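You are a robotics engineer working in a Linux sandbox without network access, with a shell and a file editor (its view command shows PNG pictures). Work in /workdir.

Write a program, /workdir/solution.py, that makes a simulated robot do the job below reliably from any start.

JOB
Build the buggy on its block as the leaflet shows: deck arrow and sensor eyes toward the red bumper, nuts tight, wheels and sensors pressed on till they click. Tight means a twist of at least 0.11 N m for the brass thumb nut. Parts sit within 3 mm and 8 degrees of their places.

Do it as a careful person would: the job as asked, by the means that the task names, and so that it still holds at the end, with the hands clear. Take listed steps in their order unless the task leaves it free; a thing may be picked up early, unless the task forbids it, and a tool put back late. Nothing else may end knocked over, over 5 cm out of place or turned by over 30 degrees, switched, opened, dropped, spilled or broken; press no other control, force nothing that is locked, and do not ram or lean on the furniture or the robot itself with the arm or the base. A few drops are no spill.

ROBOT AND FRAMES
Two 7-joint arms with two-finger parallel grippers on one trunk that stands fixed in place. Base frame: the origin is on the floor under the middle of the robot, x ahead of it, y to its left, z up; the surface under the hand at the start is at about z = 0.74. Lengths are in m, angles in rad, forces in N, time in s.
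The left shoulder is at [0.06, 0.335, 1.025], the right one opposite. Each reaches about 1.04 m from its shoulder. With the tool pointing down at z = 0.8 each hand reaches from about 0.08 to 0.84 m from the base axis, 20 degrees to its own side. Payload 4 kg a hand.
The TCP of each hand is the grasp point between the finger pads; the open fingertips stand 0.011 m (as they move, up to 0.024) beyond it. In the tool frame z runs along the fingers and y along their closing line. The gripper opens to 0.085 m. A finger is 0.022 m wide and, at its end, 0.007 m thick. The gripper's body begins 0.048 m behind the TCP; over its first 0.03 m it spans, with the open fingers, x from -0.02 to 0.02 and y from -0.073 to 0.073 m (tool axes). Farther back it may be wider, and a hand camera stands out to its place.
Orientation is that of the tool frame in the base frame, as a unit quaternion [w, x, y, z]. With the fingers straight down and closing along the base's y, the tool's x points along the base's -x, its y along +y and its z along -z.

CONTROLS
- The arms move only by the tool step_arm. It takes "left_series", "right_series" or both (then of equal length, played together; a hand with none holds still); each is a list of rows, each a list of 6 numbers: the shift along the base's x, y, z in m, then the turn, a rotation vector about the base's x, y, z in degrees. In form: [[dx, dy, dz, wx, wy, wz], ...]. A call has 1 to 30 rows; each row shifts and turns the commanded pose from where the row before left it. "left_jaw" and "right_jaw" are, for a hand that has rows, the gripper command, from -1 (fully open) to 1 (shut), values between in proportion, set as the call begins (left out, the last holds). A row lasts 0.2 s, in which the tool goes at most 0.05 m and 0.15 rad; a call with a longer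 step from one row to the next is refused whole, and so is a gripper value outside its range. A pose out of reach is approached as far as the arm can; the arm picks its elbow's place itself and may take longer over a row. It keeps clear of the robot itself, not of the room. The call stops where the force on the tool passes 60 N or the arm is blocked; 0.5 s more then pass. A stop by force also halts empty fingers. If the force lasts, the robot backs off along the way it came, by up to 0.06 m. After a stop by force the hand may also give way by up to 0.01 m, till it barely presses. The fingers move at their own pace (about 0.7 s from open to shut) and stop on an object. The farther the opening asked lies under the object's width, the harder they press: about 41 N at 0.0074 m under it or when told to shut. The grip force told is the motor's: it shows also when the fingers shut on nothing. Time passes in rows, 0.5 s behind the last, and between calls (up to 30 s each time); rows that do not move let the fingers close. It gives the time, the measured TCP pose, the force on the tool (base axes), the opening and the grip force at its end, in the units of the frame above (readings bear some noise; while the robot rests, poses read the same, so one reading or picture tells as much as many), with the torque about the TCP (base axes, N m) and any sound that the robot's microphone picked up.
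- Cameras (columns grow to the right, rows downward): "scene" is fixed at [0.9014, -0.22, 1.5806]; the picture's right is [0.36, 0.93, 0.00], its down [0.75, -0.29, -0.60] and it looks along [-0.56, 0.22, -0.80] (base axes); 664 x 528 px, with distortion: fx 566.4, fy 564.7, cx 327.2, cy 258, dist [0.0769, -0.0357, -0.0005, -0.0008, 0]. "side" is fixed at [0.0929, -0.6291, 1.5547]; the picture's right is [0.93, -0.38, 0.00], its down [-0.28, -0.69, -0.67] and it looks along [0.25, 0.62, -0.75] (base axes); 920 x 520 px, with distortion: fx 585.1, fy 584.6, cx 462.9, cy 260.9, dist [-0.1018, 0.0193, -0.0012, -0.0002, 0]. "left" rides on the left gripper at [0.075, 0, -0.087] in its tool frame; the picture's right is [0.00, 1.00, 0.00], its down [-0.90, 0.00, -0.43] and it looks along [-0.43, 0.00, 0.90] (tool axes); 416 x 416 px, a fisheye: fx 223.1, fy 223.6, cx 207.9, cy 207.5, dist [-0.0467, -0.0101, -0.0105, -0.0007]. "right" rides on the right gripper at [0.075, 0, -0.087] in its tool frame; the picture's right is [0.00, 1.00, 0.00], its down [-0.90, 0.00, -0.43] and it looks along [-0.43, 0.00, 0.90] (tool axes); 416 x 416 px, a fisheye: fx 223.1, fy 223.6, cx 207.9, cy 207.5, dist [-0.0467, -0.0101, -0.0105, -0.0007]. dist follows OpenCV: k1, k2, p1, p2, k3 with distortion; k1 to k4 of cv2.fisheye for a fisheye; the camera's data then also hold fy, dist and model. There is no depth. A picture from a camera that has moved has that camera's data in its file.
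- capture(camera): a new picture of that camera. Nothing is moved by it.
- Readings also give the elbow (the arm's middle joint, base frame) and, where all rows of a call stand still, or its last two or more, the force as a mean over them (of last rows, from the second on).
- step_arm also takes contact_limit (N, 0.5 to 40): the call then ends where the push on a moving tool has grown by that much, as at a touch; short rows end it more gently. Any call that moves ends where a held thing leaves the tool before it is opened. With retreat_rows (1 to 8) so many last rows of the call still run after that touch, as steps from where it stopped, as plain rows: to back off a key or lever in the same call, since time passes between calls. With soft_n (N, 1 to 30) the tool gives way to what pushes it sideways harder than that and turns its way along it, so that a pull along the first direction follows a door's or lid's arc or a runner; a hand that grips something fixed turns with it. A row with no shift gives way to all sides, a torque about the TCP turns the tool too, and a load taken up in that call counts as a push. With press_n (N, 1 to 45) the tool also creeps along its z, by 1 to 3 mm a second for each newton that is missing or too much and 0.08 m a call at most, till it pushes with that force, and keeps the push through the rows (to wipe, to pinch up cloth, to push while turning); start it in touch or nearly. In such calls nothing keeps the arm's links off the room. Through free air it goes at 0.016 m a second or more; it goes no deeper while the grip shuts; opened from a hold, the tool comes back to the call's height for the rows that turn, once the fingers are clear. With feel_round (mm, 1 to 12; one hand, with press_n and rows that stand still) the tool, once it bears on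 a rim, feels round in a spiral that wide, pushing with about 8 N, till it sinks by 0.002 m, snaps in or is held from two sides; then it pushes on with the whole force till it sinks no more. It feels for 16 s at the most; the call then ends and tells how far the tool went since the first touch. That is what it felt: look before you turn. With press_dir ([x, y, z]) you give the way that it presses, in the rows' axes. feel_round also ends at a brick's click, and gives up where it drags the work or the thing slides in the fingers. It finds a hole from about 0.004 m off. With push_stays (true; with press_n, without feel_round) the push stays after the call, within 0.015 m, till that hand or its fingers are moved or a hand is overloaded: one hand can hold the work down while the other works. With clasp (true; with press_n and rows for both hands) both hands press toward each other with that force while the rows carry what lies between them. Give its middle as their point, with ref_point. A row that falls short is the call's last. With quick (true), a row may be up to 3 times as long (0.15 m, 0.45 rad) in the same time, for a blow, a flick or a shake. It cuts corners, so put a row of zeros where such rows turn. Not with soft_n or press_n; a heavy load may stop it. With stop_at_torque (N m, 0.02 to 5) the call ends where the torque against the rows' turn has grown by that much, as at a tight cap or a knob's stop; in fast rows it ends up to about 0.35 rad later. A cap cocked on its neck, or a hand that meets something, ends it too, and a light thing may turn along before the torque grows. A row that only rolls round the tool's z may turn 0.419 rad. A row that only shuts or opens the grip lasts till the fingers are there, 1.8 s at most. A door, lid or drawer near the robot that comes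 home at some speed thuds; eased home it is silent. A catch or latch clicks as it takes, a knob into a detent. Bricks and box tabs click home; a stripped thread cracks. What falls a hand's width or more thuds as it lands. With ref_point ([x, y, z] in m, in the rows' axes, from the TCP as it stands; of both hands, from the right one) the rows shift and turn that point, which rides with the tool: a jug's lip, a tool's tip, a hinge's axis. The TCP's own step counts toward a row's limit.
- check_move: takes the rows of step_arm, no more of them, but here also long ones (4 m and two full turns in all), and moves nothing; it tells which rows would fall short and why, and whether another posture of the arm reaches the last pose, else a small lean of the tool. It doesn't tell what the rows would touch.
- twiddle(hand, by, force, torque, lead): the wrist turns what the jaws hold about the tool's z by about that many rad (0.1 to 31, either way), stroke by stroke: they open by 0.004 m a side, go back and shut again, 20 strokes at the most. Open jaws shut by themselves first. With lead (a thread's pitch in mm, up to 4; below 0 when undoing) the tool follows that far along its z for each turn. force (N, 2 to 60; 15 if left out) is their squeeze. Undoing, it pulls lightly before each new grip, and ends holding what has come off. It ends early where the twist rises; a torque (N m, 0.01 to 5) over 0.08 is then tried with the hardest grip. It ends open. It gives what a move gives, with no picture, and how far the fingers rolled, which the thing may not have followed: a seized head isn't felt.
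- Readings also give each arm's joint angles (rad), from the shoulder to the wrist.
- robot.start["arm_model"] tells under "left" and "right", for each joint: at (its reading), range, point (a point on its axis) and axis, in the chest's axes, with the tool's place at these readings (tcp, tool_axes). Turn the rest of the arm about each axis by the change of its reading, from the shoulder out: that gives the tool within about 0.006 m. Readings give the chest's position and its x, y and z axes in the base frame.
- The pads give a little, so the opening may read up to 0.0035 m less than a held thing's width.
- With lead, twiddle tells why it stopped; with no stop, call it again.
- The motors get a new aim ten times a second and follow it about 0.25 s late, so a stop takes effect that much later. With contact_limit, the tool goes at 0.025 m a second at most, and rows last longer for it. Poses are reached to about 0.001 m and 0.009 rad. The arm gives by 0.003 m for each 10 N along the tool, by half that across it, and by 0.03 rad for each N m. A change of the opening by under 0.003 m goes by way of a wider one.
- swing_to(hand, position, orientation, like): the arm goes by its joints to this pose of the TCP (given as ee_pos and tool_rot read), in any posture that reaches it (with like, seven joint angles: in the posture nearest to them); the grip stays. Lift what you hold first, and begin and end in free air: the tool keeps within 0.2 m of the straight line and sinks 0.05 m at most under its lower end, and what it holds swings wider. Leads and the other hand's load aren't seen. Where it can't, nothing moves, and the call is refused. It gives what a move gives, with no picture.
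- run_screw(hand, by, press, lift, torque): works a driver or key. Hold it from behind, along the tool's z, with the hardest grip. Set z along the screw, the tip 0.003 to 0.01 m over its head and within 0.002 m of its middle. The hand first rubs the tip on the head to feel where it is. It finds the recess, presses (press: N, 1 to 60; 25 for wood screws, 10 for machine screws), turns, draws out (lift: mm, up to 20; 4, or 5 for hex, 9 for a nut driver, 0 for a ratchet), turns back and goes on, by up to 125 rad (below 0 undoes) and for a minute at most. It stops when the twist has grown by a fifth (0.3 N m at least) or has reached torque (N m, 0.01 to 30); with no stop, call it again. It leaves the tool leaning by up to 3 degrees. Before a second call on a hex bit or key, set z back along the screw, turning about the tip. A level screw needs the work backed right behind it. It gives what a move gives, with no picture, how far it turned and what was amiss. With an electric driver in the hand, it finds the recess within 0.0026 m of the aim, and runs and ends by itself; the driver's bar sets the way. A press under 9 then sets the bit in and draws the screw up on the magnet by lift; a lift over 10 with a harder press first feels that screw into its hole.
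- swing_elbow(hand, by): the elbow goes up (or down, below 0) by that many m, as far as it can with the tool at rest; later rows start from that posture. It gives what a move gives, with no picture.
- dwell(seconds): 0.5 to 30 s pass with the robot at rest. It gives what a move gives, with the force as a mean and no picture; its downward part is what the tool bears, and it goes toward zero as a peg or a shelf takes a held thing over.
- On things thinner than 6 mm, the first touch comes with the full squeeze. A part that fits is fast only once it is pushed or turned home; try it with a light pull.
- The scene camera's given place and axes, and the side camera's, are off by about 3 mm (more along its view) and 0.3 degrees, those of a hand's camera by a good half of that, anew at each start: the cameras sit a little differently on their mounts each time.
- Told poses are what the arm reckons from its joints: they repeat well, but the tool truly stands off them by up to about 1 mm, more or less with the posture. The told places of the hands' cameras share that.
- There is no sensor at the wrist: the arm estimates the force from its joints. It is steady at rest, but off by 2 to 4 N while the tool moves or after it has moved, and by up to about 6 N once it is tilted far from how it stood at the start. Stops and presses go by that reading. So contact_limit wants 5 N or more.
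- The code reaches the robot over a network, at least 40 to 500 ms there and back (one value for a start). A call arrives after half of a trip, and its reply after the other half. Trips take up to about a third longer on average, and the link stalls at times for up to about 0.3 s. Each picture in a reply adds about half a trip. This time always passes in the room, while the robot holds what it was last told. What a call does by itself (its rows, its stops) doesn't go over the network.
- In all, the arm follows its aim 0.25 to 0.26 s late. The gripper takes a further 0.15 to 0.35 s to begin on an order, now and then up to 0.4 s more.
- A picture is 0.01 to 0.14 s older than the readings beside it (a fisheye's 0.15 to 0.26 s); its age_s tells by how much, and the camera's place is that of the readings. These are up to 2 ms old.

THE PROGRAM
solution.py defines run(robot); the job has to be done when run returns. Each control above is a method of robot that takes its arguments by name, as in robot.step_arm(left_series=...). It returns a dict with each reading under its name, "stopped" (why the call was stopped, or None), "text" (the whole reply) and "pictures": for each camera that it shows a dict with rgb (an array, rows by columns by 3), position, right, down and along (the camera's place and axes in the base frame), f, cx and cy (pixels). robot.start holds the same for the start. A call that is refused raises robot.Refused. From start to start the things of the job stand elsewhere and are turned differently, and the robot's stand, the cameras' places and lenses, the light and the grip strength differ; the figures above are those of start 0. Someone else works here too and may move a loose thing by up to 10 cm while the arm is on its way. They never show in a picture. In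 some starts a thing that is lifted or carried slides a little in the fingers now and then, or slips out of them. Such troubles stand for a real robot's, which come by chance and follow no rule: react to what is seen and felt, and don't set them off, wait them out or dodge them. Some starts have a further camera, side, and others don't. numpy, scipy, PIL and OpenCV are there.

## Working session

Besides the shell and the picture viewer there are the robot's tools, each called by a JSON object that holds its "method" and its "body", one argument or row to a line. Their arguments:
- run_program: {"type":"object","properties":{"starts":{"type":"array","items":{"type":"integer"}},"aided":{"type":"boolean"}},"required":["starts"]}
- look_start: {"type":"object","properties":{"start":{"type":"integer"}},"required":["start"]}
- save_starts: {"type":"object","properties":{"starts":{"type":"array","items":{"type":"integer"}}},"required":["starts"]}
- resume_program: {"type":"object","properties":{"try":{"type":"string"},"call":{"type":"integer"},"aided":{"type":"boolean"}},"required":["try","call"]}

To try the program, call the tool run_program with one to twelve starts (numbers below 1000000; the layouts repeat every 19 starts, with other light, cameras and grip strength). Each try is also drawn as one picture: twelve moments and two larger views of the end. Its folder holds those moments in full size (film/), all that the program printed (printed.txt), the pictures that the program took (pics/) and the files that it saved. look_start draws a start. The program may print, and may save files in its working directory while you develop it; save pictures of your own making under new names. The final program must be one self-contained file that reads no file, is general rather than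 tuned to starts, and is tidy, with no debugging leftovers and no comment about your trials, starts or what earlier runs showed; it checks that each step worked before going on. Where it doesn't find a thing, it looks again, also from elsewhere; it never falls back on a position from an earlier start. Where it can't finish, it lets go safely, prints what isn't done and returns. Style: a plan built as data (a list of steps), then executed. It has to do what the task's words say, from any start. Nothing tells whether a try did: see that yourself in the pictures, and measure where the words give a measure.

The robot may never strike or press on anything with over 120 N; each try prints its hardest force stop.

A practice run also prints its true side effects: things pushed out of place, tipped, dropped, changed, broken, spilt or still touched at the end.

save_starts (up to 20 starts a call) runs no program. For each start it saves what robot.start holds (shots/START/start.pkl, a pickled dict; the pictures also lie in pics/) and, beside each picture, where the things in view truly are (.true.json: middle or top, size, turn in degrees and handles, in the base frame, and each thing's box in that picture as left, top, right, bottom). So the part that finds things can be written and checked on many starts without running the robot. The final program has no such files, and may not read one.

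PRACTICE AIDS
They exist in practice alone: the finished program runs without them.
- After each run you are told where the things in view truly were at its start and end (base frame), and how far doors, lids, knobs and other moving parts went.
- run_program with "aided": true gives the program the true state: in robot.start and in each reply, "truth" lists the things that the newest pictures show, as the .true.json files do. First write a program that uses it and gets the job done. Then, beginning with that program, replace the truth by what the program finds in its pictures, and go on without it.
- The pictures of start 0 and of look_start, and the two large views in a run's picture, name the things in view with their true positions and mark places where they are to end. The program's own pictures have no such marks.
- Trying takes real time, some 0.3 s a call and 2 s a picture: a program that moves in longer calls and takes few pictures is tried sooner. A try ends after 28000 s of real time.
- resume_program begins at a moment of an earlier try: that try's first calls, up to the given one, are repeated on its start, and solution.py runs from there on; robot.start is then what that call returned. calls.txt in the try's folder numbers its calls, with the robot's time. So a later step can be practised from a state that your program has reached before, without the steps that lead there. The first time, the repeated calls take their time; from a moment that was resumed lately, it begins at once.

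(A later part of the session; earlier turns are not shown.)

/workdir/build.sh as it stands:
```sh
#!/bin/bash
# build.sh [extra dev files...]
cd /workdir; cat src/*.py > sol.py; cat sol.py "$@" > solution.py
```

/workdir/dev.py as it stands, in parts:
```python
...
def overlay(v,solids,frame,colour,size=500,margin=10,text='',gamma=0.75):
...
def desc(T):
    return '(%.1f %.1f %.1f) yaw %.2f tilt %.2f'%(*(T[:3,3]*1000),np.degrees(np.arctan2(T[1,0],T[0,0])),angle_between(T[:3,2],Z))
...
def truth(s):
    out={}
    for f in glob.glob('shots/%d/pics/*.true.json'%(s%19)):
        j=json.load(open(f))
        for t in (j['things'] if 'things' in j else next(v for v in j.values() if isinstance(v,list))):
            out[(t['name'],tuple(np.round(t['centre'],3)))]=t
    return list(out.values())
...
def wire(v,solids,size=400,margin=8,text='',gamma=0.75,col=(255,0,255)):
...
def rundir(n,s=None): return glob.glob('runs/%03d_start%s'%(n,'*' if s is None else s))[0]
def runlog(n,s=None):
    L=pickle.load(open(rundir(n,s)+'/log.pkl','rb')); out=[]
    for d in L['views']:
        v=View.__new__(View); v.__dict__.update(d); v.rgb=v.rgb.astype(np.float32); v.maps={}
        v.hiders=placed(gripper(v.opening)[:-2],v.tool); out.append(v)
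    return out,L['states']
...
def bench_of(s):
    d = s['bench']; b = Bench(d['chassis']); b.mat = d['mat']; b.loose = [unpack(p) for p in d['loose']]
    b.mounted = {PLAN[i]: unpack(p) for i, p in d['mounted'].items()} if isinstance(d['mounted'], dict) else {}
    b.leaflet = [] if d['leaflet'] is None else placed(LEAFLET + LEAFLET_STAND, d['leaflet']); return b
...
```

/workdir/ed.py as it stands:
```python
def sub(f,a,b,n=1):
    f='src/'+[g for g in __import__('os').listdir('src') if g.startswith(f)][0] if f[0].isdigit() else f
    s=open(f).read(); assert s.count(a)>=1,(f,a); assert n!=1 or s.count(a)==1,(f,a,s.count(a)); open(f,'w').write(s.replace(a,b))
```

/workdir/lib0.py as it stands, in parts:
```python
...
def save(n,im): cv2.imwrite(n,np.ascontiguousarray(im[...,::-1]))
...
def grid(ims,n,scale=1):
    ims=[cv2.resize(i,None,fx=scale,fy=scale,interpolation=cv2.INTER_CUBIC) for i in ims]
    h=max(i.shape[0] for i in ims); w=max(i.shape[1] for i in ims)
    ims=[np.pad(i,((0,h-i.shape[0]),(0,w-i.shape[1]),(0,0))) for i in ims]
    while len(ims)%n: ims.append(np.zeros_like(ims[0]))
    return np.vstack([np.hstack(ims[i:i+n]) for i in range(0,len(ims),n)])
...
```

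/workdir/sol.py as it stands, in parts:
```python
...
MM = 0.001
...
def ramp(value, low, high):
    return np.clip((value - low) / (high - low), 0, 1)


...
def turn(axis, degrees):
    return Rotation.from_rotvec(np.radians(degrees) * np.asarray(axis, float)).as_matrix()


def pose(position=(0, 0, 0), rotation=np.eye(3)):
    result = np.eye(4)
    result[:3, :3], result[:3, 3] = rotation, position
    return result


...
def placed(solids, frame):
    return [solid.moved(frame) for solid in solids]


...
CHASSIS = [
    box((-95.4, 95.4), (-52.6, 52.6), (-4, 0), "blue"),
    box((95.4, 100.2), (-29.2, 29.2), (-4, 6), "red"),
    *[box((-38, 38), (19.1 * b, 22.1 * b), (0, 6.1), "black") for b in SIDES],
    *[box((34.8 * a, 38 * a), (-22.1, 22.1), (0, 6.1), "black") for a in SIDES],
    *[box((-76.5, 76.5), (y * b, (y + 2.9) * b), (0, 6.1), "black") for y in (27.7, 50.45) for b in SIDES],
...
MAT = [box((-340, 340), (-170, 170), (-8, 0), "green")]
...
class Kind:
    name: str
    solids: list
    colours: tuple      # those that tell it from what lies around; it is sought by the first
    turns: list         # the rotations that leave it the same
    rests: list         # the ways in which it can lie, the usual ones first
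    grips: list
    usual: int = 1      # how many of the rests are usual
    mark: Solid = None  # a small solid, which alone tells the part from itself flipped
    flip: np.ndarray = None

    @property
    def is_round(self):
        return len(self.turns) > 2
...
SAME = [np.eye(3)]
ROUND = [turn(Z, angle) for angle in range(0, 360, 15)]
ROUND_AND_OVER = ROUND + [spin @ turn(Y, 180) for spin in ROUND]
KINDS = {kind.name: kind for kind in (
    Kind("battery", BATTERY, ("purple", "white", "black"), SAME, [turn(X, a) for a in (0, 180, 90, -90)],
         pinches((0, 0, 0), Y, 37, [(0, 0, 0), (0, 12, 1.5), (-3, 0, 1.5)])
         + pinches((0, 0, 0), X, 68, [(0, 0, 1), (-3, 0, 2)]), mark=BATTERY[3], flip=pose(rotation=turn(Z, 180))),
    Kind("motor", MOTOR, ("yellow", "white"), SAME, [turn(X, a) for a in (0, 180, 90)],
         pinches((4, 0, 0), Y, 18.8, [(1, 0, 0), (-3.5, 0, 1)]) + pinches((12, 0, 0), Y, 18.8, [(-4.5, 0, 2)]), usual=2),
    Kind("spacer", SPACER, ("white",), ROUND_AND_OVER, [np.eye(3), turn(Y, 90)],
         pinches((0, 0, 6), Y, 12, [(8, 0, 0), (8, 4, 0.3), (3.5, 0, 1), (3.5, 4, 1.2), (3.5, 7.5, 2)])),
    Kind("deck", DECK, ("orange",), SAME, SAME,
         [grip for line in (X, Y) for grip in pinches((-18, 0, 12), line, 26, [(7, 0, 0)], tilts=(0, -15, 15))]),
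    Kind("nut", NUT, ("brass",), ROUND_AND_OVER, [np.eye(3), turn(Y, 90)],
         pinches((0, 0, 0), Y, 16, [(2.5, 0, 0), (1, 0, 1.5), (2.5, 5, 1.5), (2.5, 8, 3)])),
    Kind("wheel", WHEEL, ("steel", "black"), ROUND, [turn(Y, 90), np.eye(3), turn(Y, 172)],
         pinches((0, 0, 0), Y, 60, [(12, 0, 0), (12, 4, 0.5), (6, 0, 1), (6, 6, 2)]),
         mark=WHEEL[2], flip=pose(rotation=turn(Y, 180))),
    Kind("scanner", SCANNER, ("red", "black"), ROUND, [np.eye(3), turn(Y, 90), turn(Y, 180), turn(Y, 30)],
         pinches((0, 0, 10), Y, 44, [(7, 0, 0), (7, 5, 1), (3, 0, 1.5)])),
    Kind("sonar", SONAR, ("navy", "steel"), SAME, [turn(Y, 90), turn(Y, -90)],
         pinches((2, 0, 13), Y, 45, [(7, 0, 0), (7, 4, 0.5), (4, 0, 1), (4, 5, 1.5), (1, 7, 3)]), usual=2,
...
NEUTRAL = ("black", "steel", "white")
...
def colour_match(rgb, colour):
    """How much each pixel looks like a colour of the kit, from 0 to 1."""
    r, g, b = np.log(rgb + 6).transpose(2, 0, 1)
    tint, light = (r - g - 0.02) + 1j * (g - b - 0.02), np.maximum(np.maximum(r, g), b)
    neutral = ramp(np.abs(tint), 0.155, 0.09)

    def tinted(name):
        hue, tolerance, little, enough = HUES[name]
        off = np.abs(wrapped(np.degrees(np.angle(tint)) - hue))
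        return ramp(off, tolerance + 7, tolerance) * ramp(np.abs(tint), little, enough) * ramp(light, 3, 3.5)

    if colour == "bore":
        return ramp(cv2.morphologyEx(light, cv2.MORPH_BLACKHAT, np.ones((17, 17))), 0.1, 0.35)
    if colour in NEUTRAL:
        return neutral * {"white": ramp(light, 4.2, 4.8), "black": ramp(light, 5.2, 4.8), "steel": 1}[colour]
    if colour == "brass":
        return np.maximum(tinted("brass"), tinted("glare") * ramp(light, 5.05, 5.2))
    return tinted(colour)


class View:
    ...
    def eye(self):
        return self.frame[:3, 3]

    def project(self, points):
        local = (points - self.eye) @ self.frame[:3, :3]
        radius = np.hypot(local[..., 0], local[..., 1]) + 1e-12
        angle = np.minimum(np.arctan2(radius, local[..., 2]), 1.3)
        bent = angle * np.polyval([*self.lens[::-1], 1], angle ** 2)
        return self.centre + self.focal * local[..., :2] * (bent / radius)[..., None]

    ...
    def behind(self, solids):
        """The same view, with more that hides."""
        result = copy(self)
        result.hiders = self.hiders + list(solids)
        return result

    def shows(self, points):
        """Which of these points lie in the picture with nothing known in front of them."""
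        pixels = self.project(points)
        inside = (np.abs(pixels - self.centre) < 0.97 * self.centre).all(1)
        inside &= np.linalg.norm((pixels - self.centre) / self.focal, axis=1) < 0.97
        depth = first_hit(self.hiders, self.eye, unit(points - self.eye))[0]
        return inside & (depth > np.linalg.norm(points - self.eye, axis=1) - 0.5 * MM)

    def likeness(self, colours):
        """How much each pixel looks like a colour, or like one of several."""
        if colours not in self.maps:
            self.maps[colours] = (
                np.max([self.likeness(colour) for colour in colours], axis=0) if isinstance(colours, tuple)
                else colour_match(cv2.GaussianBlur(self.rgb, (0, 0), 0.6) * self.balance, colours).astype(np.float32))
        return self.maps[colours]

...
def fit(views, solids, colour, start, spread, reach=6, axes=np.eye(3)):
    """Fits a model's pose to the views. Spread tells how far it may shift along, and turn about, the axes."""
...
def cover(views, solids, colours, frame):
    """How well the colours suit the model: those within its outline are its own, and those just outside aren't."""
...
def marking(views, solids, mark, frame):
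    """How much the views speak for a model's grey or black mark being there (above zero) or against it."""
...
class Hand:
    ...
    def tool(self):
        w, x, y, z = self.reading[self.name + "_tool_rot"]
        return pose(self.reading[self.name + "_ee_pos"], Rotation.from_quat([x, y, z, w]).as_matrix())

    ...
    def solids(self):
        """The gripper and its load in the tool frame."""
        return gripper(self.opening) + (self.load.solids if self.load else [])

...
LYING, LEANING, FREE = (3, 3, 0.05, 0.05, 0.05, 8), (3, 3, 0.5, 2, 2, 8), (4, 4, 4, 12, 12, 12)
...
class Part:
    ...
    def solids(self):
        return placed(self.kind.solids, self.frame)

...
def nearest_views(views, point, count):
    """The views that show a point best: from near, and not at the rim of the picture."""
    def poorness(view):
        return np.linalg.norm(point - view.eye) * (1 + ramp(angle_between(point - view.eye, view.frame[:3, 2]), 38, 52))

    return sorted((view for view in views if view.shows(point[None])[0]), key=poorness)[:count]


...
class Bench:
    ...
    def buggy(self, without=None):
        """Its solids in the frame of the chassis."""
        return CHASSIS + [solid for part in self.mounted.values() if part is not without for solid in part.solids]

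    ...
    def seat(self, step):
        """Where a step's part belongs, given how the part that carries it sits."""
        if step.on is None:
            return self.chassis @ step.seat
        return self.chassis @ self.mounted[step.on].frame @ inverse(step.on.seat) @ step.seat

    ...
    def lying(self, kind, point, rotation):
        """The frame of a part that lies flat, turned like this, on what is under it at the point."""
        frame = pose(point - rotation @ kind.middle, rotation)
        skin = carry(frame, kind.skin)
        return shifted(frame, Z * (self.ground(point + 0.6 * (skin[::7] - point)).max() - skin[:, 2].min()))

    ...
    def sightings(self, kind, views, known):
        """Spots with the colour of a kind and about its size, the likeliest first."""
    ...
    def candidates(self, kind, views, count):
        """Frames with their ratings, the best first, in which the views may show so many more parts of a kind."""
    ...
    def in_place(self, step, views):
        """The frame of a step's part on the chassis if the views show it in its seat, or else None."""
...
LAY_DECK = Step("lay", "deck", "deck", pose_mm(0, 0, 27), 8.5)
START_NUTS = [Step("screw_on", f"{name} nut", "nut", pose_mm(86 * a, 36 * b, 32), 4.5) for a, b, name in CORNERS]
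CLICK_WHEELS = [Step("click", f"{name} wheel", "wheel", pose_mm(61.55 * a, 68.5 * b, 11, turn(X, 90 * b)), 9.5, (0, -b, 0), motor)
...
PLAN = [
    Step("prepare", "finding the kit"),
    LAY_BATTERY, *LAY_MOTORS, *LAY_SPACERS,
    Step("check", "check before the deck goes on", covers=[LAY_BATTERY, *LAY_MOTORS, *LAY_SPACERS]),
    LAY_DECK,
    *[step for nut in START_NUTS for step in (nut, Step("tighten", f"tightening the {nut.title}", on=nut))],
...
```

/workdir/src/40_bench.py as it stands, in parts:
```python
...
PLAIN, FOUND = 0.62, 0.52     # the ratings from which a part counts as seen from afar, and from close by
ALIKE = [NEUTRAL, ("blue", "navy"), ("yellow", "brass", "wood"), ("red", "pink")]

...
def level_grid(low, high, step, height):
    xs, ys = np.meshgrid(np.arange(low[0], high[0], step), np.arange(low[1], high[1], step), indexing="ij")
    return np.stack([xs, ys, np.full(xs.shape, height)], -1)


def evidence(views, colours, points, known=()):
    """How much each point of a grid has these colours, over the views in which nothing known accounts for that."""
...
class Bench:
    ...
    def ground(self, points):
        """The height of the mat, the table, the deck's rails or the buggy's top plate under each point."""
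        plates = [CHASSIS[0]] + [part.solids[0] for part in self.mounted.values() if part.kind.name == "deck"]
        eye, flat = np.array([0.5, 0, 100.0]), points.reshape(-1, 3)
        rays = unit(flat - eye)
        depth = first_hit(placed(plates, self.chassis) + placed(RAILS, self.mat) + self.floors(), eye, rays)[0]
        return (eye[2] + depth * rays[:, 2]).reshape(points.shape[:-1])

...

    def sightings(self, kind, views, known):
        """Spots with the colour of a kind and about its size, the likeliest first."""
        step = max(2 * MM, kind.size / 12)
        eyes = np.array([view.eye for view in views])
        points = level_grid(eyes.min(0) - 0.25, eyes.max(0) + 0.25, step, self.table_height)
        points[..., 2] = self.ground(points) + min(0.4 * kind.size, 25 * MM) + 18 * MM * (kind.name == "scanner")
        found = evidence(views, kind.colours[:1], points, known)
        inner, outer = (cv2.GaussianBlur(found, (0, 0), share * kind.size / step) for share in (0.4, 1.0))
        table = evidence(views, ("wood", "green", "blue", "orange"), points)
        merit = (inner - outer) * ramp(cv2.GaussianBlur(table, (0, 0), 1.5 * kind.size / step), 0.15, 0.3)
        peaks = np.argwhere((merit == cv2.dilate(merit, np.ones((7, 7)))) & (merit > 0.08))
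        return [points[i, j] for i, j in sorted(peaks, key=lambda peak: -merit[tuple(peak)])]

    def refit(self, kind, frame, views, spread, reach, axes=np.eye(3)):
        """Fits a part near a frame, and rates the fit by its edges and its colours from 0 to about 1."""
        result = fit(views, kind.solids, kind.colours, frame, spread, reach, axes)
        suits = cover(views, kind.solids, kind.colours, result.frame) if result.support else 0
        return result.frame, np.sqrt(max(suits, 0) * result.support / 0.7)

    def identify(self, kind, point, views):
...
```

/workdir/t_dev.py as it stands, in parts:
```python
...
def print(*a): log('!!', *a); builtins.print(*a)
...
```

View /workdir/v/h2.png

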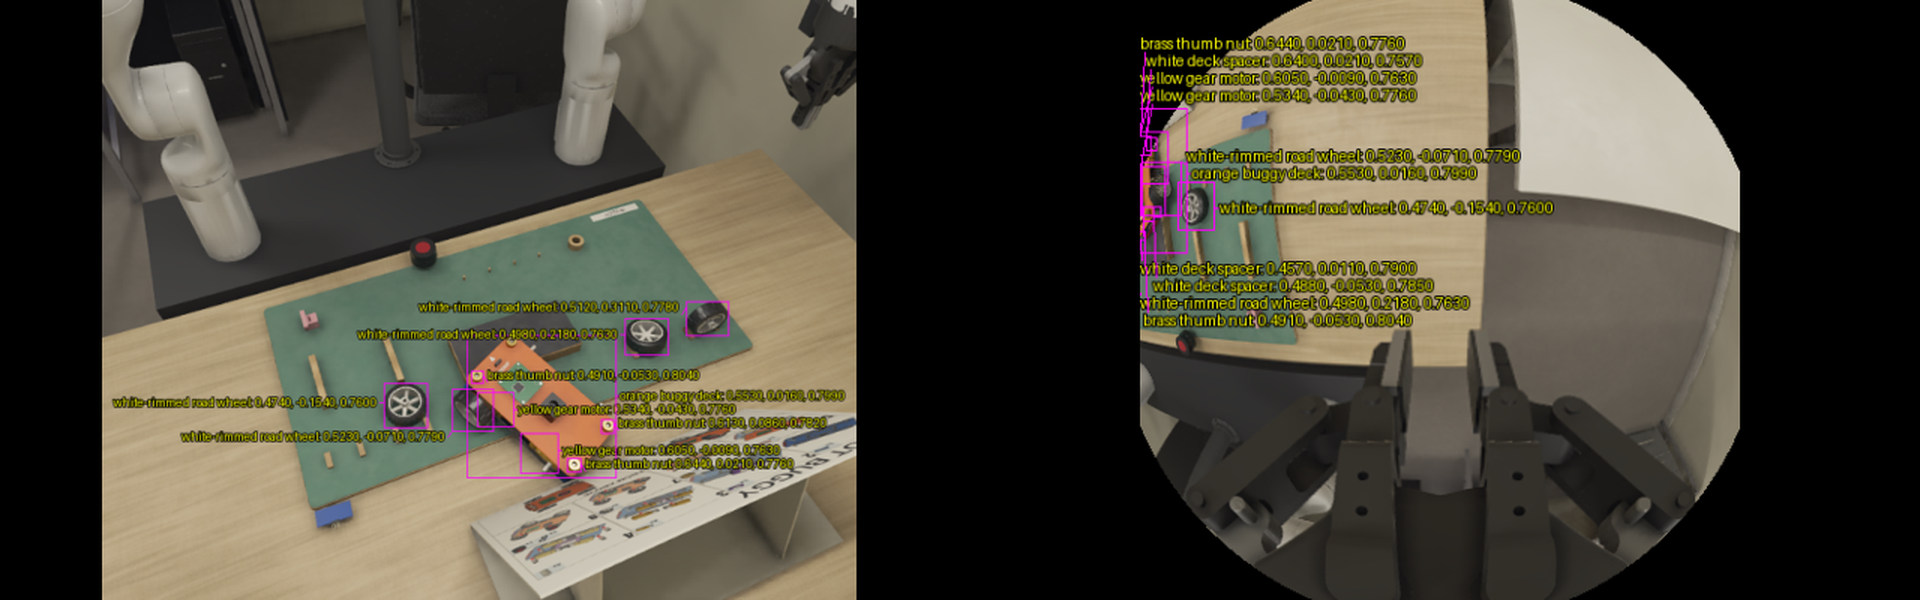

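```bash
cd /workdir; grep -E '^(STEP (0|9)|    \? (close )?spacer| candidates spacer|DONE find)' runs/014_start2/detail.txt | cut -c1-110 | head -70; python - <<'E'
from dev import *
for t in truth(2):
    if 'spacer' in t['name']: print(t['centre'],t.get('tilt'))
E
```

```text
STEP 0 finding the kit
STEP 0 finding the kit
STEP 0 finding the kit
STEP 0 finding the kit
 candidates spacer 4 6.1s
    ? spacer (317.0 162.2 752.0) yaw -90.0 tilt 0.0 0.65
    ? spacer (311.8 -144.7 752.0) yaw -90.0 tilt 0.0 0.63
    ? spacer (305.3 -331.2 752.0) yaw -90.0 tilt 0.0 0.53
    ? spacer (674.2 -253.1 752.0) yaw -90.0 tilt 0.0 0.48
    ? spacer (459.6 -63.4 760.0) yaw -90.0 tilt 0.0 0.45
    ? spacer (363.0 314.1 746.4) yaw -22.1 tilt 90.0 0.30
    ? spacer (282.7 -379.5 746.4) yaw -29.8 tilt 90.0 0.15
    ? close spacer (304.9 -331.5 751.0) yaw -89.1 tilt 1.1 0.44
    ? close spacer (674.1 -253.0 751.1) yaw -90.2 tilt 3.1 0.57
    ? close spacer None 0.00
    ? close spacer (279.8 -379.4 740.6) yaw 178.4 tilt 90.5 0.14
 candidates spacer 1 4.4s
    ? spacer (555.8 -701.6 746.4) yaw -30.4 tilt 90.0 0.23
    ? spacer (396.0 -701.5 746.4) yaw -37.2 tilt 90.0 0.21
    ? spacer (375.0 -701.5 746.4) yaw -30.0 tilt 90.0 0.20
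    ? spacer (343.8 -701.5 746.4) yaw -30.2 tilt 90.0 0.20
    ? close spacer (544.0 -708.4 737.8) yaw -108.8 tilt 64.1 0.11
    ? close spacer (388.5 -703.4 752.0) yaw -90.0 tilt 0.0 0.09
    ? close spacer (392.8 -699.7 756.4) yaw -90.0 tilt 48.6 0.10
    ? close spacer (332.8 -706.8 752.0) yaw -90.1 tilt 0.0 0.09
DONE finding the kit t523 
STEP 9 rear right spacer
 candidates spacer 1 4.8s
    ? spacer (283.3 261.6 746.4) yaw -8.7 tilt 90.0 0.23
    ? spacer (283.7 -531.5 746.4) yaw -11.9 tilt 90.0 0.22
    ? spacer (283.6 -567.6 746.4) yaw -10.0 tilt 90.0 0.22
    ? spacer (284.2 -482.3 746.4) yaw -50.0 tilt 90.0 0.19
    ? close spacer (280.7 251.0 752.0) yaw -90.0 tilt 0.0 0.12
    ? close spacer (280.9 -535.1 752.0) yaw -90.0 tilt 0.0 0.11
    ? close spacer (281.3 -572.4 752.0) yaw -90.0 tilt 0.0 0.12
    ? close spacer (281.0 -492.5 752.0) yaw -90.0 tilt 0.0 0.12
STEP 9 rear right spacer
 candidates spacer 1 4.7s
    ? spacer (305.1 -331.3 752.0) yaw -90.0 tilt 0.0 0.54
    ? spacer (282.6 -663.7 746.4) yaw -33.5 tilt 90.0 0.22
    ? spacer (280.6 -591.1 752.0) yaw -90.0 tilt 0.0 0.20
    ? spacer (281.1 -422.1 752.0) yaw -90.0 tilt 0.0 0.16
    ? close spacer (305.1 -331.6 751.0) yaw -89.9 tilt 0.9 0.45
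    ? close spacer (281.1 -668.8 752.0) yaw -90.0 tilt 0.0 0.11
    ? close spacer (281.1 -586.9 752.0) yaw -90.0 tilt 0.0 0.12
    ? close spacer (281.3 -426.3 742.6) yaw -98.2 tilt 69.3 0.11
STEP 9 rear right spacer
 candidates spacer 1 5.3s
    ? spacer (560.7 -702.1 746.4) yaw -29.9 tilt 90.0 0.23
    ? spacer (393.1 -701.7 746.4) yaw -37.9 tilt 90.0 0.21
    ? spacer (378.6 -701.6 746.4) yaw -30.2 tilt 90.0 0.21
    ? spacer (337.9 -701.5 746.4) yaw -37.1 tilt 90.0 0.20
    ? close spacer (555.0 -712.9 752.0) yaw -90.0 tilt 0.0 0.11
    ? close spacer (408.4 -698.7 749.0) yaw -82.1 tilt 79.6 0.09
    ? close spacer (381.2 -703.9 752.0) yaw -90.0 tilt 0.0 0.09
    ? close spacer (330.6 -706.4 752.0) yaw -90.0 tilt 0.0 0.10
STEP 9 rear right spacer
 candidates spacer 1 5.5s
    ? spacer (790.8 -702.7 746.4) yaw -29.8 tilt 90.0 0.28
    ? spacer (283.4 -560.1 746.4) yaw -29.6 tilt 90.0 0.26
    ? spacer (284.1 -476.2 746.4) yaw -30.0 tilt 90.0 0.23
    ? spacer (283.6 -528.4 746.4) yaw -9.6 tilt 90.0 0.23
    ? close spacer None 0
    ? close spacer (281.3 -558.7 752.0) yaw -90.0 tilt 0.0 0.12
    ? close spacer (280.8 -474.9 752.0) yaw -90.0 tilt 0.0 0.12
    ? close spacer (280.9 -531.0 752.0) yaw -90.0 tilt 0.0 0.11
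STEP 9 rear right spacer
 candidates spacer 1 6.3s
    ? spacer (281.9 -663.8 746.4) yaw -28.2 tilt 90.0 0.21
    ? spacer (281.3 -584.3 752.0) yaw -90.0 tilt 0.0 0.18
[0.317, 0.163, 0.751] 0
[0.311, -0.145, 0.751] 0
[0.674, -0.253, 0.751] 0
[0.305, -0.331, 0.751] 0
```

```bash
cd /workdir; grep -h '? close' runs/01[1-4]_start*/detail.txt | awk '$NF>0.2' | sed -E 's/ +/ /g' | sort -k3,3 -k4 | cut -c1-100; cat > h2.py <<'E'
from dev import *
vs,S=runlog(14,2)
K=KINDS['spacer']; p=np.array([.305,-.331,.751])
ims=[]
for i,v in enumerate(vs[:75]):
    if 'collect' in v.tag and np.linalg.norm(v.tool[:3,3]-p)<0.1 and len(ims)<3:
        T=pose((.3049,-.3315,.751)); ims.append(overlay(v,K.solids,T,K.colours,400,25,str(i)))
        r=fit([v],K.solids,K.colours,T,LYING,4); print(i,r.support,cover([v],K.solids,K.colours,r.frame))
        im=(255*v.likeness('white')).astype(np.uint8); c=v.project(p).astype(int); ims.append(cv2.resize(np.dstack([im]*3)[max(0,c[1]-40):c[1]+40,max(0,c[0]-40):c[0]+40],(400,400)))
save('v/h2.png',grid(ims,4))
E
python h2.py
```

```text
 ? close battery (262.5 210.4 755.2) yaw -96.7 tilt 13.5 0.57
 ? close battery (316.6 -158.5 758.1) yaw 149.3 tilt 0.0 0.73
 ? close battery (343.0 95.2 757.8) yaw -138.0 tilt 0.0 0.75
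 ? close battery (364.3 296.6 754.6) yaw 83.1 tilt 7.3 0.69
 ? close nut (461.5 -63.4 752.6) yaw -89.3 tilt 2.0 0.87
 ? close nut (595.9 -35.6 753.5) yaw -89.9 tilt 0.0 0.82
 ? close scanner (225.6 -41.8 757.3) yaw -87.0 tilt 0.0 0.54
 ? close scanner (225.9 -41.2 757.0) yaw -88.8 tilt 0.0 0.53
 ? close scanner (266.1 72.4 776.4) yaw 102.3 tilt 177.5 0.29
 ? close scanner (266.9 73.3 749.6) yaw -84.9 tilt 0.8 0.45
 ? close scanner (267.0 73.4 749.5) yaw -87.9 tilt 0.7 0.50
 ? close sonar (326.5 -217.5 757.0) yaw 45.2 tilt 83.4 0.53
 ? close sonar (327.1 -217.6 755.9) yaw 50.5 tilt 81.5 0.49
 ? close sonar (399.9 35.5 760.5) yaw 111.5 tilt 90.0 0.55
 ? close sonar (589.5 -284.6 745.3) yaw 170.6 tilt 50.8 0.54
 ? close sonar (590.0 -284.4 746.1) yaw 171.2 tilt 53.3 0.59
 ? close spacer (304.9 -331.5 751.0) yaw -89.1 tilt 1.1 0.44
 ? close spacer (305.0 -331.3 751.0) yaw -90.2 tilt 1.3 0.42
 ? close spacer (305.1 -331.6 751.0) yaw -89.9 tilt 0.9 0.45
 ? close spacer (395.0 319.3 760.0) yaw -90.1 tilt 0.0 0.56
 ? close spacer (674.1 -253.0 751.1) yaw -90.2 tilt 3.1 0.57
 ? close wheel (473.8 -153.0 758.3) yaw -86.3 tilt 0.1 0.66
 ? close wheel (486.1 -171.2 762.0) yaw 154.6 tilt 174.2 0.66
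38 0.38582109867036374 0.43135134434462297
39 0.2866040344774726 0.06039751201350363
```

View /workdir/v/h2.png

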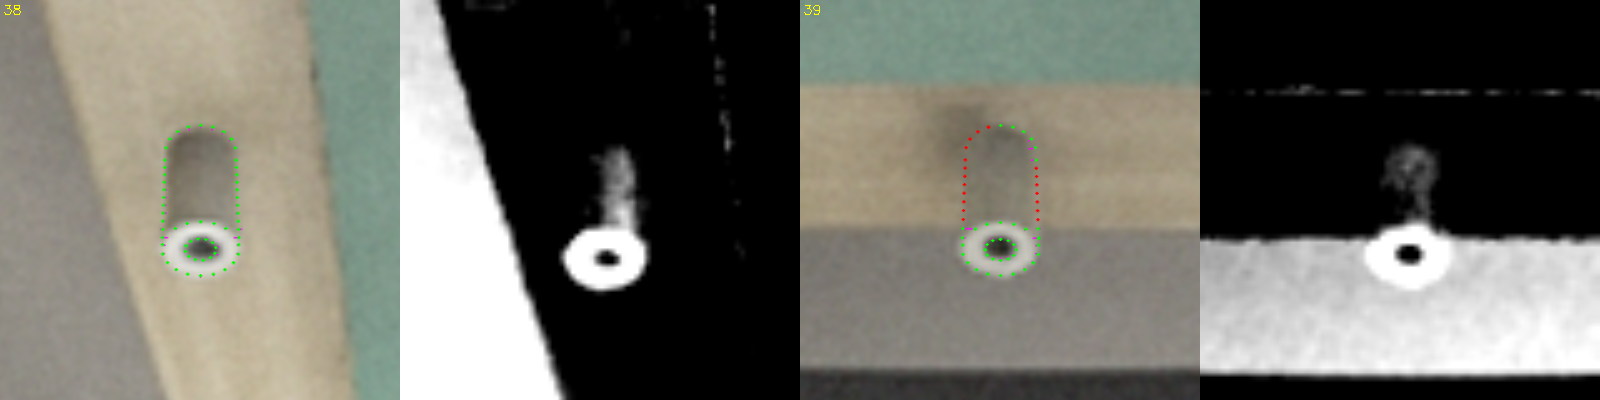

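```bash
cd /workdir; echo hover; grep -h '? hover' runs/01[3-4]_start*/detail.txt | awk '{a[$3]=a[$3]" "$NF} END{for(k in a) print k":"a[k]}'; echo inplace; grep -h '? in place' runs/01[3-4]_start*/detail.txt | sed -E 's/.*place\? (front |rear )?(left |right )?//' | awk '{a[$1]=a[$1]" "$NF} END{for(k in a) print k":"a[k]}'; echo far; grep -hE '^    \? (battery|motor|spacer|deck|nut|wheel|scanner|sonar) ' runs/01[3-4]_start*/detail.txt | awk '$NF>0.3{a[$2]=a[$2]" "$NF} END{for(k in a) print k":"a[k]}'; grep -h 'buggy False' runs/014*/detail.txt; cat f1.py; ls runs/014_start1/pics | wc -l
```

```text
hover
battery: 0.70 0.57 0.79 0.53 0.70 0.74 0.62
spacer: 0.89 0.69 0.81 0.71 0.60 0.47 0.61 0.52 0.81 0.86 0.80
wheel: 0.46 0.52 0.63 0.65 0.67 0.67 0.65 0.64 0.68 0.68 0.56 0.63 0.58 0.60 0.59 0.59 0.62 0.61 0.36 0.57 0.67 0.66 0.67 0.68 0.68 0.68 0.65 0.70 0.58
nut: 0.90 0.93 0.76 0.74 0.84 0.91 0.75 0.73 0.89 0.92 0.84 0.80
motor: 0.81 0.88 0.89 0.87 0.85 0.85 0.92 0.91 0.88 0.80 0.83 0.91 0.87 0.89
deck: 0.91 0.77
inplace
battery: 0.75 0.81 0.83 0.90 0.76
spacer: 0.79 0.80 0.55 0.57 0.64 0.60 0.67 0.55 0.50 0.47 0.76 0.40 0.63 0.80 0.54 0.48 0.54 0.59 0.60 0.61
wheel: 0.63 0.58 0.42 0.68
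nut: 0.74 0.61 0.57 0.61 0.65 0.48 0.67 0.56 0.62 0.50 0.59 0.66 0.49 0.41 0.63 0.61 0.60 0.51 0.52 0.56 0.50 0.52 0.55 0.48
motor: 0.93 0.85 0.92 0.82 0.86 0.93 0.87 0.87 0.92 0.91 0.91 0.91 0.88 0.84 0.95 0.92 0.82 0.91 0.79 0.81
deck: 0.93 0.87
far
battery: 0.71 0.71 0.48 0.71
spacer: 0.78 0.71 0.70 0.69 0.37 0.31 0.65 0.63 0.53 0.48 0.45 0.54 0.53 0.86 0.79 0.74 0.62 0.54
sonar: 0.35 0.49 0.47 0.70
nut: 0.91 0.81 0.80 0.77 0.78 0.78 0.64 0.35 0.89 0.87 0.82 0.40
wheel: 0.66 0.49 0.71 0.71 0.68 0.64 0.60 0.67 0.70 0.69 0.66 0.64 0.70 0.68 0.66 0.66 0.65
motor: 0.89 0.85 0.85 0.83 0.85 0.83 0.79 0.76 0.83 0.81 0.76 0.69
deck: 0.82 0.81 0.80
scanner: 0.55 0.53 0.68 0.50 0.33 0.50
 buggy False [0. 0. 0.] mm [0. 0. 0.] deg (439.5 31.1 775.3) yaw -90.2 tilt 0.0 1.4s
 buggy False [0. 0. 0.] mm [0. 0. 0.] deg (499.8 -18.5 775.5) yaw -89.7 tilt 0.0 1.3s
 buggy False [0. 0. 0.] mm [0. 0. 0.] deg (501.8 -10.3 775.5) yaw -93.9 tilt 0.0 1.2s
 buggy False [0. 0. 0.] mm [0. 0. 0.] deg (512.4 -0.4 775.5) yaw -94.3 tilt 0.0 1.1s
from dev import *
import sol,time,sys
C=pickle.load(open('cal.pkl','rb'))
COUNTS=dict(deck=1,motor=4,battery=1,wheel=4,scanner=1,sonar=1,nut=4,spacer=4)
for s in map(int,sys.argv[1:]):
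    vs=calviews(s,('survey',)); T=C[s,'right'][0]; B=Bench(pose([*T[:2,3],0.775],turn(Z,yaw_of(T))))
    t=time.time(); print('START',s,len(vs),B.find_leaflet(vs),round(time.time()-t,1))
    for k,n in COUNTS.items():
        t=time.time(); c=B.candidates(KINDS[k],vs,n); print(k,round(time.time()-t,1))
        m=n
        for f,r in c[:n+3]:
            ok=m and r>PLAIN and KINDS[k].lies_flat(f)
            print('    ',desc(f),round(r,2),'*' if ok else '')
            if ok: B.add(KINDS[k],f); m-=1
72
```

```bash
cd /workdir; cat > h3.py <<'E'
from dev import *
import sol,sys
from collections import defaultdict
res=defaultdict(list); cur=[None]
def D(*a): res[cur[0]].append((round(a[2],2),bool(np.linalg.norm(a[1][:3])<2.2e-3 and np.degrees(np.linalg.norm(a[1][3:]))<5)))
sol.DEBUG=D
for s in (0,7):
    vs,S=runlog(14,s)
    for i,v in enumerate(vs):
        if not v.state['bench'] or v.tag[0] not in('lay','screw_on','tighten','click','looks','centre'): continue
        b=bench_of(v.state); deck=LAY_DECK in b.mounted
        if not b.mounted: continue
        for st in PLAN:
            if st.seat is None: continue
            k=PLAN.index(st)
            if (k>11)!=deck or k==11: continue
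            p=b.seat(st)[:3,3]
            if np.linalg.norm(p-v.eye)>0.23 or not v.behind(b.solids(b.mounted.get(st))).shows((p+KINDS[st.kind].size*.5*Z)[None])[0]: continue
            if st not in b.mounted and k==max(v.state['done'])+1: continue
            cur[0]=(st.kind,st in b.mounted); b.in_place(st,[v])
for k in sorted(res):
    r=sorted(res[k]); print(k,len(r),' '.join('%.2f%s'%(a,'' if ok else 'x') for a,ok in (r[:22] if k[1] else r[-14:])))
E
time python h3.py
```

```text
('battery', True) 24 0.00x 0.01 0.65 0.68 0.75 0.77 0.77 0.79 0.79 0.79 0.84 0.84 0.86 0.86 0.86 0.87 0.88 0.89 0.89 0.89 0.89 0.90
('motor', False) 7 0.00x 0.00x 0.00x 0.00 0.00 0.00 0.01
('motor', True) 87 0.00 0.03 0.20 0.24 0.29 0.30 0.33 0.36 0.60 0.64 0.66 0.67 0.70 0.72 0.72 0.74 0.75 0.75 0.75 0.75 0.75 0.75
('nut', False) 4 0.00x 0.00 0.00 0.00
('nut', True) 88 0.00 0.00 0.00 0.01 0.06 0.07 0.07 0.08 0.10 0.14 0.15 0.20 0.22 0.26 0.32 0.34 0.35 0.42 0.45x 0.46x 0.46 0.47x
('scanner', False) 29 0.08 0.08 0.08 0.09x 0.09x 0.09 0.10x 0.10 0.10 0.10 0.11 0.11 0.12 0.12
('sonar', False) 32 0.00 0.00 0.00 0.00 0.00 0.00 0.01x 0.01x 0.01 0.01 0.02 0.02 0.03 0.03
('wheel', False) 66 0.06 0.06 0.06 0.06 0.06 0.07x 0.07x 0.08x 0.08 0.09x 0.09x 0.10x 0.11x 0.14x
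('wheel', True) 18 0.10 0.13x 0.13x 0.19 0.37x 0.49x 0.49x 0.51x 0.51x 0.55 0.56x 0.56x 0.57 0.58 0.58 0.59 0.60 0.61
real	0m16.450s
user	0m15.774s
sys	0m0.823s
```

```bash
cd /workdir; cat ed.py fake.py; cat > h4.py <<'E'
from dev import *
import sol,sys,time
# rank of true spacers among sightings, per survey round
def rounds(run,s):
    vs,S=runlog(run,s); out=[]; cur=[]
    for v in vs:
        if 'survey' in v.tag: cur.append(v)
        elif cur and 'calibrate' not in v.tag: out.append((cur,v.state)); cur=[]
    return out
if __name__=='__main__':
  for s in (0,2,7):
    T=[np.array(t['centre']) for t in truth(s) if 'spacer' in t['name']]
    for vs,st in rounds(14,s)[:5]:
        b=bench_of(st); b.loose=[p for p in b.loose if p.kind.name!='spacer']
        t=time.time(); P=b.sightings(KINDS['spacer'],vs,b.solids())
        print(s,len(vs),len(P),'%.1fs'%(time.time()-t),[next((i for i,p in enumerate(P) if np.linalg.norm((p-q)[:2])<0.012),None) for q in T])
E
python h4.py
```

```text
def sub(f,a,b,n=1):
    f='src/'+[g for g in __import__('os').listdir('src') if g.startswith(f)][0] if f[0].isdigit() else f
    s=open(f).read(); assert s.count(a)>=1,(f,a); assert n!=1 or s.count(a)==1,(f,a,s.count(a)); open(f,'w').write(s.replace(a,b))
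"kinematic fake robot for flow tests (no vision)"
from dev import *
import sol
vs,S=runlog(8); b=bench_of(S['end']); b.chassis=pose((.4302,.0275,.7752),turn(Z,-93.6))
B=Builder(FakeRobot(),PLAN); B.bench=b
B.done=set(PLAN[:PLAN.index(LAY_DECK)+1])
b.mounted={s:Part(KINDS[s.kind],s.seat) for s in PLAN if s in B.done and s.kind}
b.loose=[p for p in b.loose if p.kind.name not in('scanner','sonar')]
b.add(KINDS['scanner'],pose((.2247,-.0419,.7566))); b.add(KINDS['sonar'],pose((.5903,-.2844,.7462),turn(Z,170.4)@turn(Y,53.5)))
print([(p.kind.name,desc(p.frame)) for p in b.loose])
import time
for step in B.to_do:
    if not step.kind: continue
    t0=time.time(); tr=B.choose(step)
    if not tr:
        print(step.title,None)
        part=[p for p in b.loose if p.kind.name==step.kind][0]
        for rest in part.kind.rests:
            goals=resting_frames(b,part,rest); tr=plan_transfer(b,B.hands,part,goals,-20*MM*Z,part.kind.grips)
            print('  aside',tr and (tr.hand.name,tr.cost,dtool(tr.pick),dtool(tr.place)),time.time()-t0)
        continue
    h=tr.hand; print(step.title,h.name,round(tr.cost,1),tr.grip.cost,dtool(tr.pick),dtool(tr.place),round(time.time()-t0,1))
    b.loose.remove(tr.part)
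    if step.kind=='wheel':
        h.load=Part(tr.part.kind,inverse(tr.grip.tool)); h.reading=dict(h.reading); h.reading[h.name+'_grip_width']=.06
        t=plan_hold(b,B.other(h),h,[tr.place,shifted(tr.place,-b.way(step)*.028)]); print('   hold',dtool(t),B.other(h).strain(t),round(time.time()-t0,1)); h.load=None
    b.mounted[step]=Part(KINDS[step.kind],step.seat)
for p in ([.2247,-.0419,.76],[.5903,-.2844,.75],[.43,.03,.8],[.69,.3,.75],[.25,-.5,.75]):
  for back in (.05,.12):
    t0=time.time(); h,ts=plan_looks(b,B.hands,np.array(p),3,back); print(p,h and h.name,[dtool(t) for t in ts],round(time.time()-t0,1))
0 12 16 2.4s [1, 2, 5, 4]
2 12 40 2.2s [1, 2, 4, 9]
2 12 55 2.2s [0, 2, 4, 25]
2 12 57 2.2s [None, None, None, None]
2 12 33 2.2s [None, None, 20, 2]
2 12 56 2.2s [None, None, None, 20]
7 12 40 2.2s [0, 1, 3, 2]
7 12 53 2.3s [0, 3, 1, 2]
```

```bash
cd /workdir; python - <<'E'
from ed import sub
sub('20','''    if colour in NEUTRAL:
        return neutral *''','''    if colour == "bright":
        return neutral * ramp(light, 4.6, 5) * ramp(cv2.morphologyEx(light, cv2.MORPH_TOPHAT, np.ones((21, 21))), 0.06, 0.2)
    if colour in NEUTRAL:
        return neutral *''')
sub('10','''    colours: tuple      # those that tell it from what lies around; it is sought by the first
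''','''    colours: tuple      # those that tell it from what lies around
    clues: list         # the colours by which it is sought, each with its height in mm over the ground
''')
sub('10','''("purple", "white", "black"), SAME,''','''("purple", "white", "black"), [("purple", 15)], SAME,''')
sub('10','''("yellow", "white"), SAME,''','''("yellow", "white"), [("yellow", 14)], SAME,''')
sub('10','''("white",), ROUND_AND_OVER,''','''("white",), [("bright", 22), ("bright", 8)], ROUND_AND_OVER,''')
sub('10','''("orange",), SAME,''','''("orange",), [("orange", 15)], SAME,''')
sub('10','''("brass",), ROUND_AND_OVER,''','''("brass",), [("brass", 6)], ROUND_AND_OVER,''')
sub('10','''("steel", "black"), ROUND,''','''("steel", "black"), [("steel", 18)], ROUND,''')
sub('10','''("red", "black"), ROUND,''','''("red", "black"), [("red", 31), ("black", 22)], ROUND,''')
sub('10','''("navy", "steel"), SAME,''','''("navy", "steel"), [("navy", 9)], SAME,''')
sub('40','''ALIKE = [NEUTRAL, ''','''ALIKE = [(*NEUTRAL, "bright"), ''')
s=open('src/40_bench.py').read()
a=s.index('    def sightings('); b=s.index('    def refit(')
s=s[:a]+'''    def sightings(self, kind, views, known):
        """Spots with the colour of a kind and about its size, the likeliest first."""
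        step, reach = max(2 * MM, kind.size / 12), np.abs(self.mat[:3, :3]) @ MAT[0].half + SEARCH_MARGIN
        eyes = np.array([view.eye for view in views])
        points = level_grid(np.maximum(eyes.min(0) - 0.25, self.mat[:3, 3] - reach),
                            np.minimum(eyes.max(0) + 0.25, self.mat[:3, 3] + reach), step, self.table_height)
        points[..., 2] = self.ground(points)
        table = evidence(views, ("wood", "green", "blue", "orange"), points)
        on_table, spots = ramp(cv2.GaussianBlur(table, (0, 0), 1.5 * kind.size / step), 0.15, 0.3), []
        for colour, height in kind.clues:
            found = evidence(views, (colour,), points + height * MM * Z, known)
            inner, outer = (cv2.GaussianBlur(found, (0, 0), share * kind.size / step) for share in (0.4, 1.0))
            merit = (inner - outer) * on_table
            peaks = (merit == cv2.dilate(merit, np.ones((7, 7)))) & (merit > 0.05)
            spots += zip(merit[peaks], points[peaks] + min(0.4 * kind.size, 25 * MM) * Z)
        spots = [point for _, point in sorted(spots, key=lambda spot: -spot[0])]
        return [point for i, point in enumerate(spots) if all(np.linalg.norm(point - better) > 0.6 * kind.size for better in spots[:i])]

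'''+s[b:]
s=s.replace('''ALIKE = [''','''SEARCH_MARGIN = 0.2           # how far beyond the mat parts are sought
ALIKE = [''')
open('src/40_bench.py','w').write(s)
E
./build.sh; python h4.py; python - <<'E'
from dev import *
lo=[];
for s in range(19):
    T=truth(s); d=[t for t in T if 'buggy deck' in t['name']][0]['centre']
    P=np.array([t['centre'] for t in T])-d; lo.append(np.r_[P.min(0)[:2],P.max(0)[:2]])
print(np.min(lo,0),np.max(lo,0))
vs,S=runlog(14,7); b=bench_of(S['s1']); print(desc(b.mat),[desc(p.frame) for p in b.loose if p.kind.name=='deck'])
E
```

```text
0 12 7 3.2s [4, 3, 5, 2]
2 12 17 3.0s [1, 4, 7, 2]
2 12 12 3.0s [1, 2, 3, 0]
2 12 9 2.7s [None, None, None, 0]
2 12 13 3.1s [None, None, None, 0]
2 12 10 3.0s [None, None, None, 0]
7 12 15 2.9s [2, 0, 4, 1]
7 12 8 2.8s [2, 0, 3, 1]
[-0.196 -0.105  0.122  0.517] [-0.113 -0.046  0.216  0.65 ]
(445.2 -20.2 748.5) yaw -90.06 tilt 0.00 ['(439.8 -252.3 766.3) yaw -90.18 tilt 0.02']
```

```bash
cd /workdir; python - <<'E'
from ed import sub
sub('40','''ALIKE = [(*NEUTRAL, "bright"), ''','''ALIKE = [NEUTRAL, ("bright", "white", "steel"), ''')
sub('40','''        """The height of the mat, the table, the deck's rails or the buggy's top plate under each point."""
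        plates = [CHASSIS[0]] + [part.solids[0] for part in self.mounted.values() if part.kind.name == "deck"]
''','''        """The height of the mat, the table, the deck's rails or the buggy under each point."""
        plates = [solid for solid in self.buggy() if not solid.is_round]
''')
E
./build.sh; cat > h5.py <<'E'
from h4 import *
K=KINDS['wheel']
def margins(b,vs):
    b.loose=[p for p in b.loose if p.kind.name in('deck','motor','battery')]
    hid=[v.behind(b.solids()) for v in vs]
    for f,r in b.candidates(K,vs,4)[:5]:
        cl=nearest_views(hid,f[:3,3],3)
        print('   ',desc(f),'%.2f'%r,'hub',f[:3,2].round(1),[round(float(marking(cl,K.solids,K.mark,t)),1) for t in (f,f@K.flip)],[round(float(marking(nearest_views(hid,f[:3,3],8),K.solids,K.mark,t)),1) for t in (f,f@K.flip)])
for s in (0,2,7):
    for vs,st in rounds(14,s)[:3]:
        print(s); margins(bench_of(st),vs)
E
python h5.py
```

```text
0
    (510.3 311.6 778.2) yaw -179.76 tilt 90.03 0.71 hub [ 1. -0. -0.] [41.2, -13.7] [68.0, -26.0]
    (510.2 216.5 778.1) yaw -178.32 tilt 90.03 0.71 hub [ 1.  0. -0.] [48.9, -14.3] [48.9, -14.3]
    (509.7 -152.9 778.2) yaw -177.57 tilt 90.01 0.68 hub [ 1.  0. -0.] [70.7, -21.8] [70.7, -21.8]
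    (510.6 -248.1 778.2) yaw -178.06 tilt 90.03 0.64 hub [ 1.  0. -0.] [52.6, -8.9] [59.0, -16.3]
2
    (609.9 -349.2 778.3) yaw -9.75 tilt 89.99 0.70 hub [ 1. -0.  0.] [103.6, -7.2] [135.8, -19.0]
    (610.4 211.4 778.3) yaw -172.63 tilt 90.01 0.69 hub [ 1. -0. -0.] [66.6, -10.5] [97.0, -22.9]
    (609.0 116.1 778.3) yaw -14.00 tilt 89.99 0.66 hub [ 1. -0.  0.] [81.8, -23.9] [81.8, -23.9]
    (609.8 -254.1 778.3) yaw -10.63 tilt 89.99 0.66 hub [ 1. -0.  0.] [92.0, -18.1] [92.0, -18.1]
2
    (609.8 -349.3 778.3) yaw -9.59 tilt 89.99 0.75 hub [1. 0. 0.] [234.7, 0.5] [324.8, -5.5]
    (609.7 -254.2 778.3) yaw -10.75 tilt 89.99 0.74 hub [ 1. -0.  0.] [264.5, -2.4] [359.8, -4.3]
    (609.6 211.2 778.3) yaw -13.58 tilt 89.99 0.71 hub [ 1. -0.  0.] [243.4, -3.9] [343.0, -10.2]
    (609.8 115.9 778.3) yaw -11.57 tilt 89.99 0.70 hub [1. 0. 0.] [269.3, 0.0] [369.0, -3.9]
2
    (610.9 -254.1 778.3) yaw -11.78 tilt 90.01 0.71 hub [-1. -0. -0.] [0.0, 0.0] [0.0, 0.0]
    (610.8 -349.1 778.3) yaw -3.69 tilt 90.02 0.70 hub [-1. -0. -0.] [0.0, 0.0] [0.0, 0.0]
    (610.3 116.2 778.3) yaw -5.68 tilt 90.02 0.69 hub [-1.  0. -0.] [0.0, 0.0] [0.0, 0.0]
    (610.2 211.0 778.3) yaw -5.78 tilt 90.01 0.69 hub [-1.  0. -0.] [0.0, 0.0] [0.0, 0.0]
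7
    (560.6 -299.0 778.3) yaw 166.66 tilt 90.01 0.70 hub [ 1.  0. -0.] [69.7, 21.7] [93.0, 21.3]
    (560.7 261.9 778.3) yaw 164.50 tilt 90.01 0.68 hub [ 1.  0. -0.] [28.3, 2.2] [53.6, -12.8]
    (559.3 -203.7 778.3) yaw 14.04 tilt 89.99 0.67 hub [ 1. -0.  0.] [99.2, -17.9] [99.2, -17.9]
    (560.6 166.9 778.3) yaw 144.93 tilt 90.01 0.66 hub [ 1. -0. -0.] [55.7, -13.3] [55.7, -13.3]
7
    (559.7 -299.1 778.3) yaw -81.54 tilt 90.00 0.73 hub [ 1. -0. -0.] [187.3, 0.0] [365.0, -10.7]
    (560.3 -204.1 778.3) yaw 46.42 tilt 90.00 0.73 hub [1. 0. 0.] [220.4, -0.5] [286.7, -1.1]
    (559.5 166.5 778.4) yaw 19.48 tilt 89.99 0.71 hub [ 1. -0.  0.] [262.9, -3.0] [358.0, -3.0]
    (560.4 261.6 778.4) yaw 130.40 tilt 90.00 0.67 hub [ 1. -0. -0.] [120.5, 0.0] [225.1, -8.4]
```

```bash
cd /workdir; cat > h6.py <<'E'
from dev import *
K=KINDS['wheel']; ims=[]
for run,s,T in ((14,0,pose((.4738,-.153,.7583))),(13,0,pose((.4861,-.1712,.762),turn(Y,180)))):
    vs,S=runlog(run,s); L=pickle.load(open(rundir(run,s)+'/log.pkl','rb'))
    W=[v for v in vs if 'collect' in v.tag and np.linalg.norm(v.tool[:3,3]-T[:3,3])<0.09][:3]
    for v in W: ims.append(wire(v,placed(K.solids[2:],T),400,55))
    for n,tr in L.get('truths',[]):
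        if n==W[0].n: print([t for t in tr if 'wheel' in t['name'] and np.linalg.norm(np.array(t['centre'])-T[:3,3])<0.03])
    b=bench_of(W[0].state)
    for R in (np.eye(3),turn(Y,180),turn(Y,90)):
        f,r=b.refit(K,b.lying(K,T[:3,3],R),W,LYING,6); g,q=b.refit(K,f,W,FREE,6); print(desc(f),round(r,2),desc(g),round(q,2))
save('v/h6.png',grid(ims,3))
E
python h6.py
```

```text
[{'name': 'white-rimmed road wheel', 'centre': [0.474, -0.154, 0.76], 'size': [0.06, 0.06, 0.025], 'yaw': 97.0, 'tilt': 180, 'foot_top_z': [0.748, 0.773]}]
(473.7 -153.0 758.1) yaw -0.80 tilt 0.01 0.65 (473.7 -153.0 758.3) yaw 1.86 tilt 0.17 0.65
(473.5 -153.0 762.3) yaw -175.64 tilt 180.00 0.39 (473.7 -153.0 758.3) yaw -173.24 tilt 179.91 0.66
(472.1 -152.1 778.2) yaw 172.63 tilt 90.00 0.18 (473.4 -152.6 779.8) yaw -133.78 tilt 90.99 0.17
[{'name': 'white-rimmed road wheel', 'centre': [0.486, -0.172, 0.761], 'size': [0.06, 0.06, 0.025], 'yaw': 177.0, 'tilt': 6, 'foot_top_z': [0.744, 0.777]}]
(485.0 -170.5 757.6) yaw -0.84 tilt 0.01 0.35 (486.0 -171.2 762.0) yaw -3.19 tilt 5.95 0.65
(486.9 -171.4 761.9) yaw 175.05 tilt 179.96 0.52 (486.0 -171.2 762.0) yaw 172.67 tilt 174.11 0.66
(483.1 -170.9 777.7) yaw 10.29 tilt 90.00 0.19 (483.4 -171.0 779.0) yaw -148.99 tilt 97.71 0.21
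```

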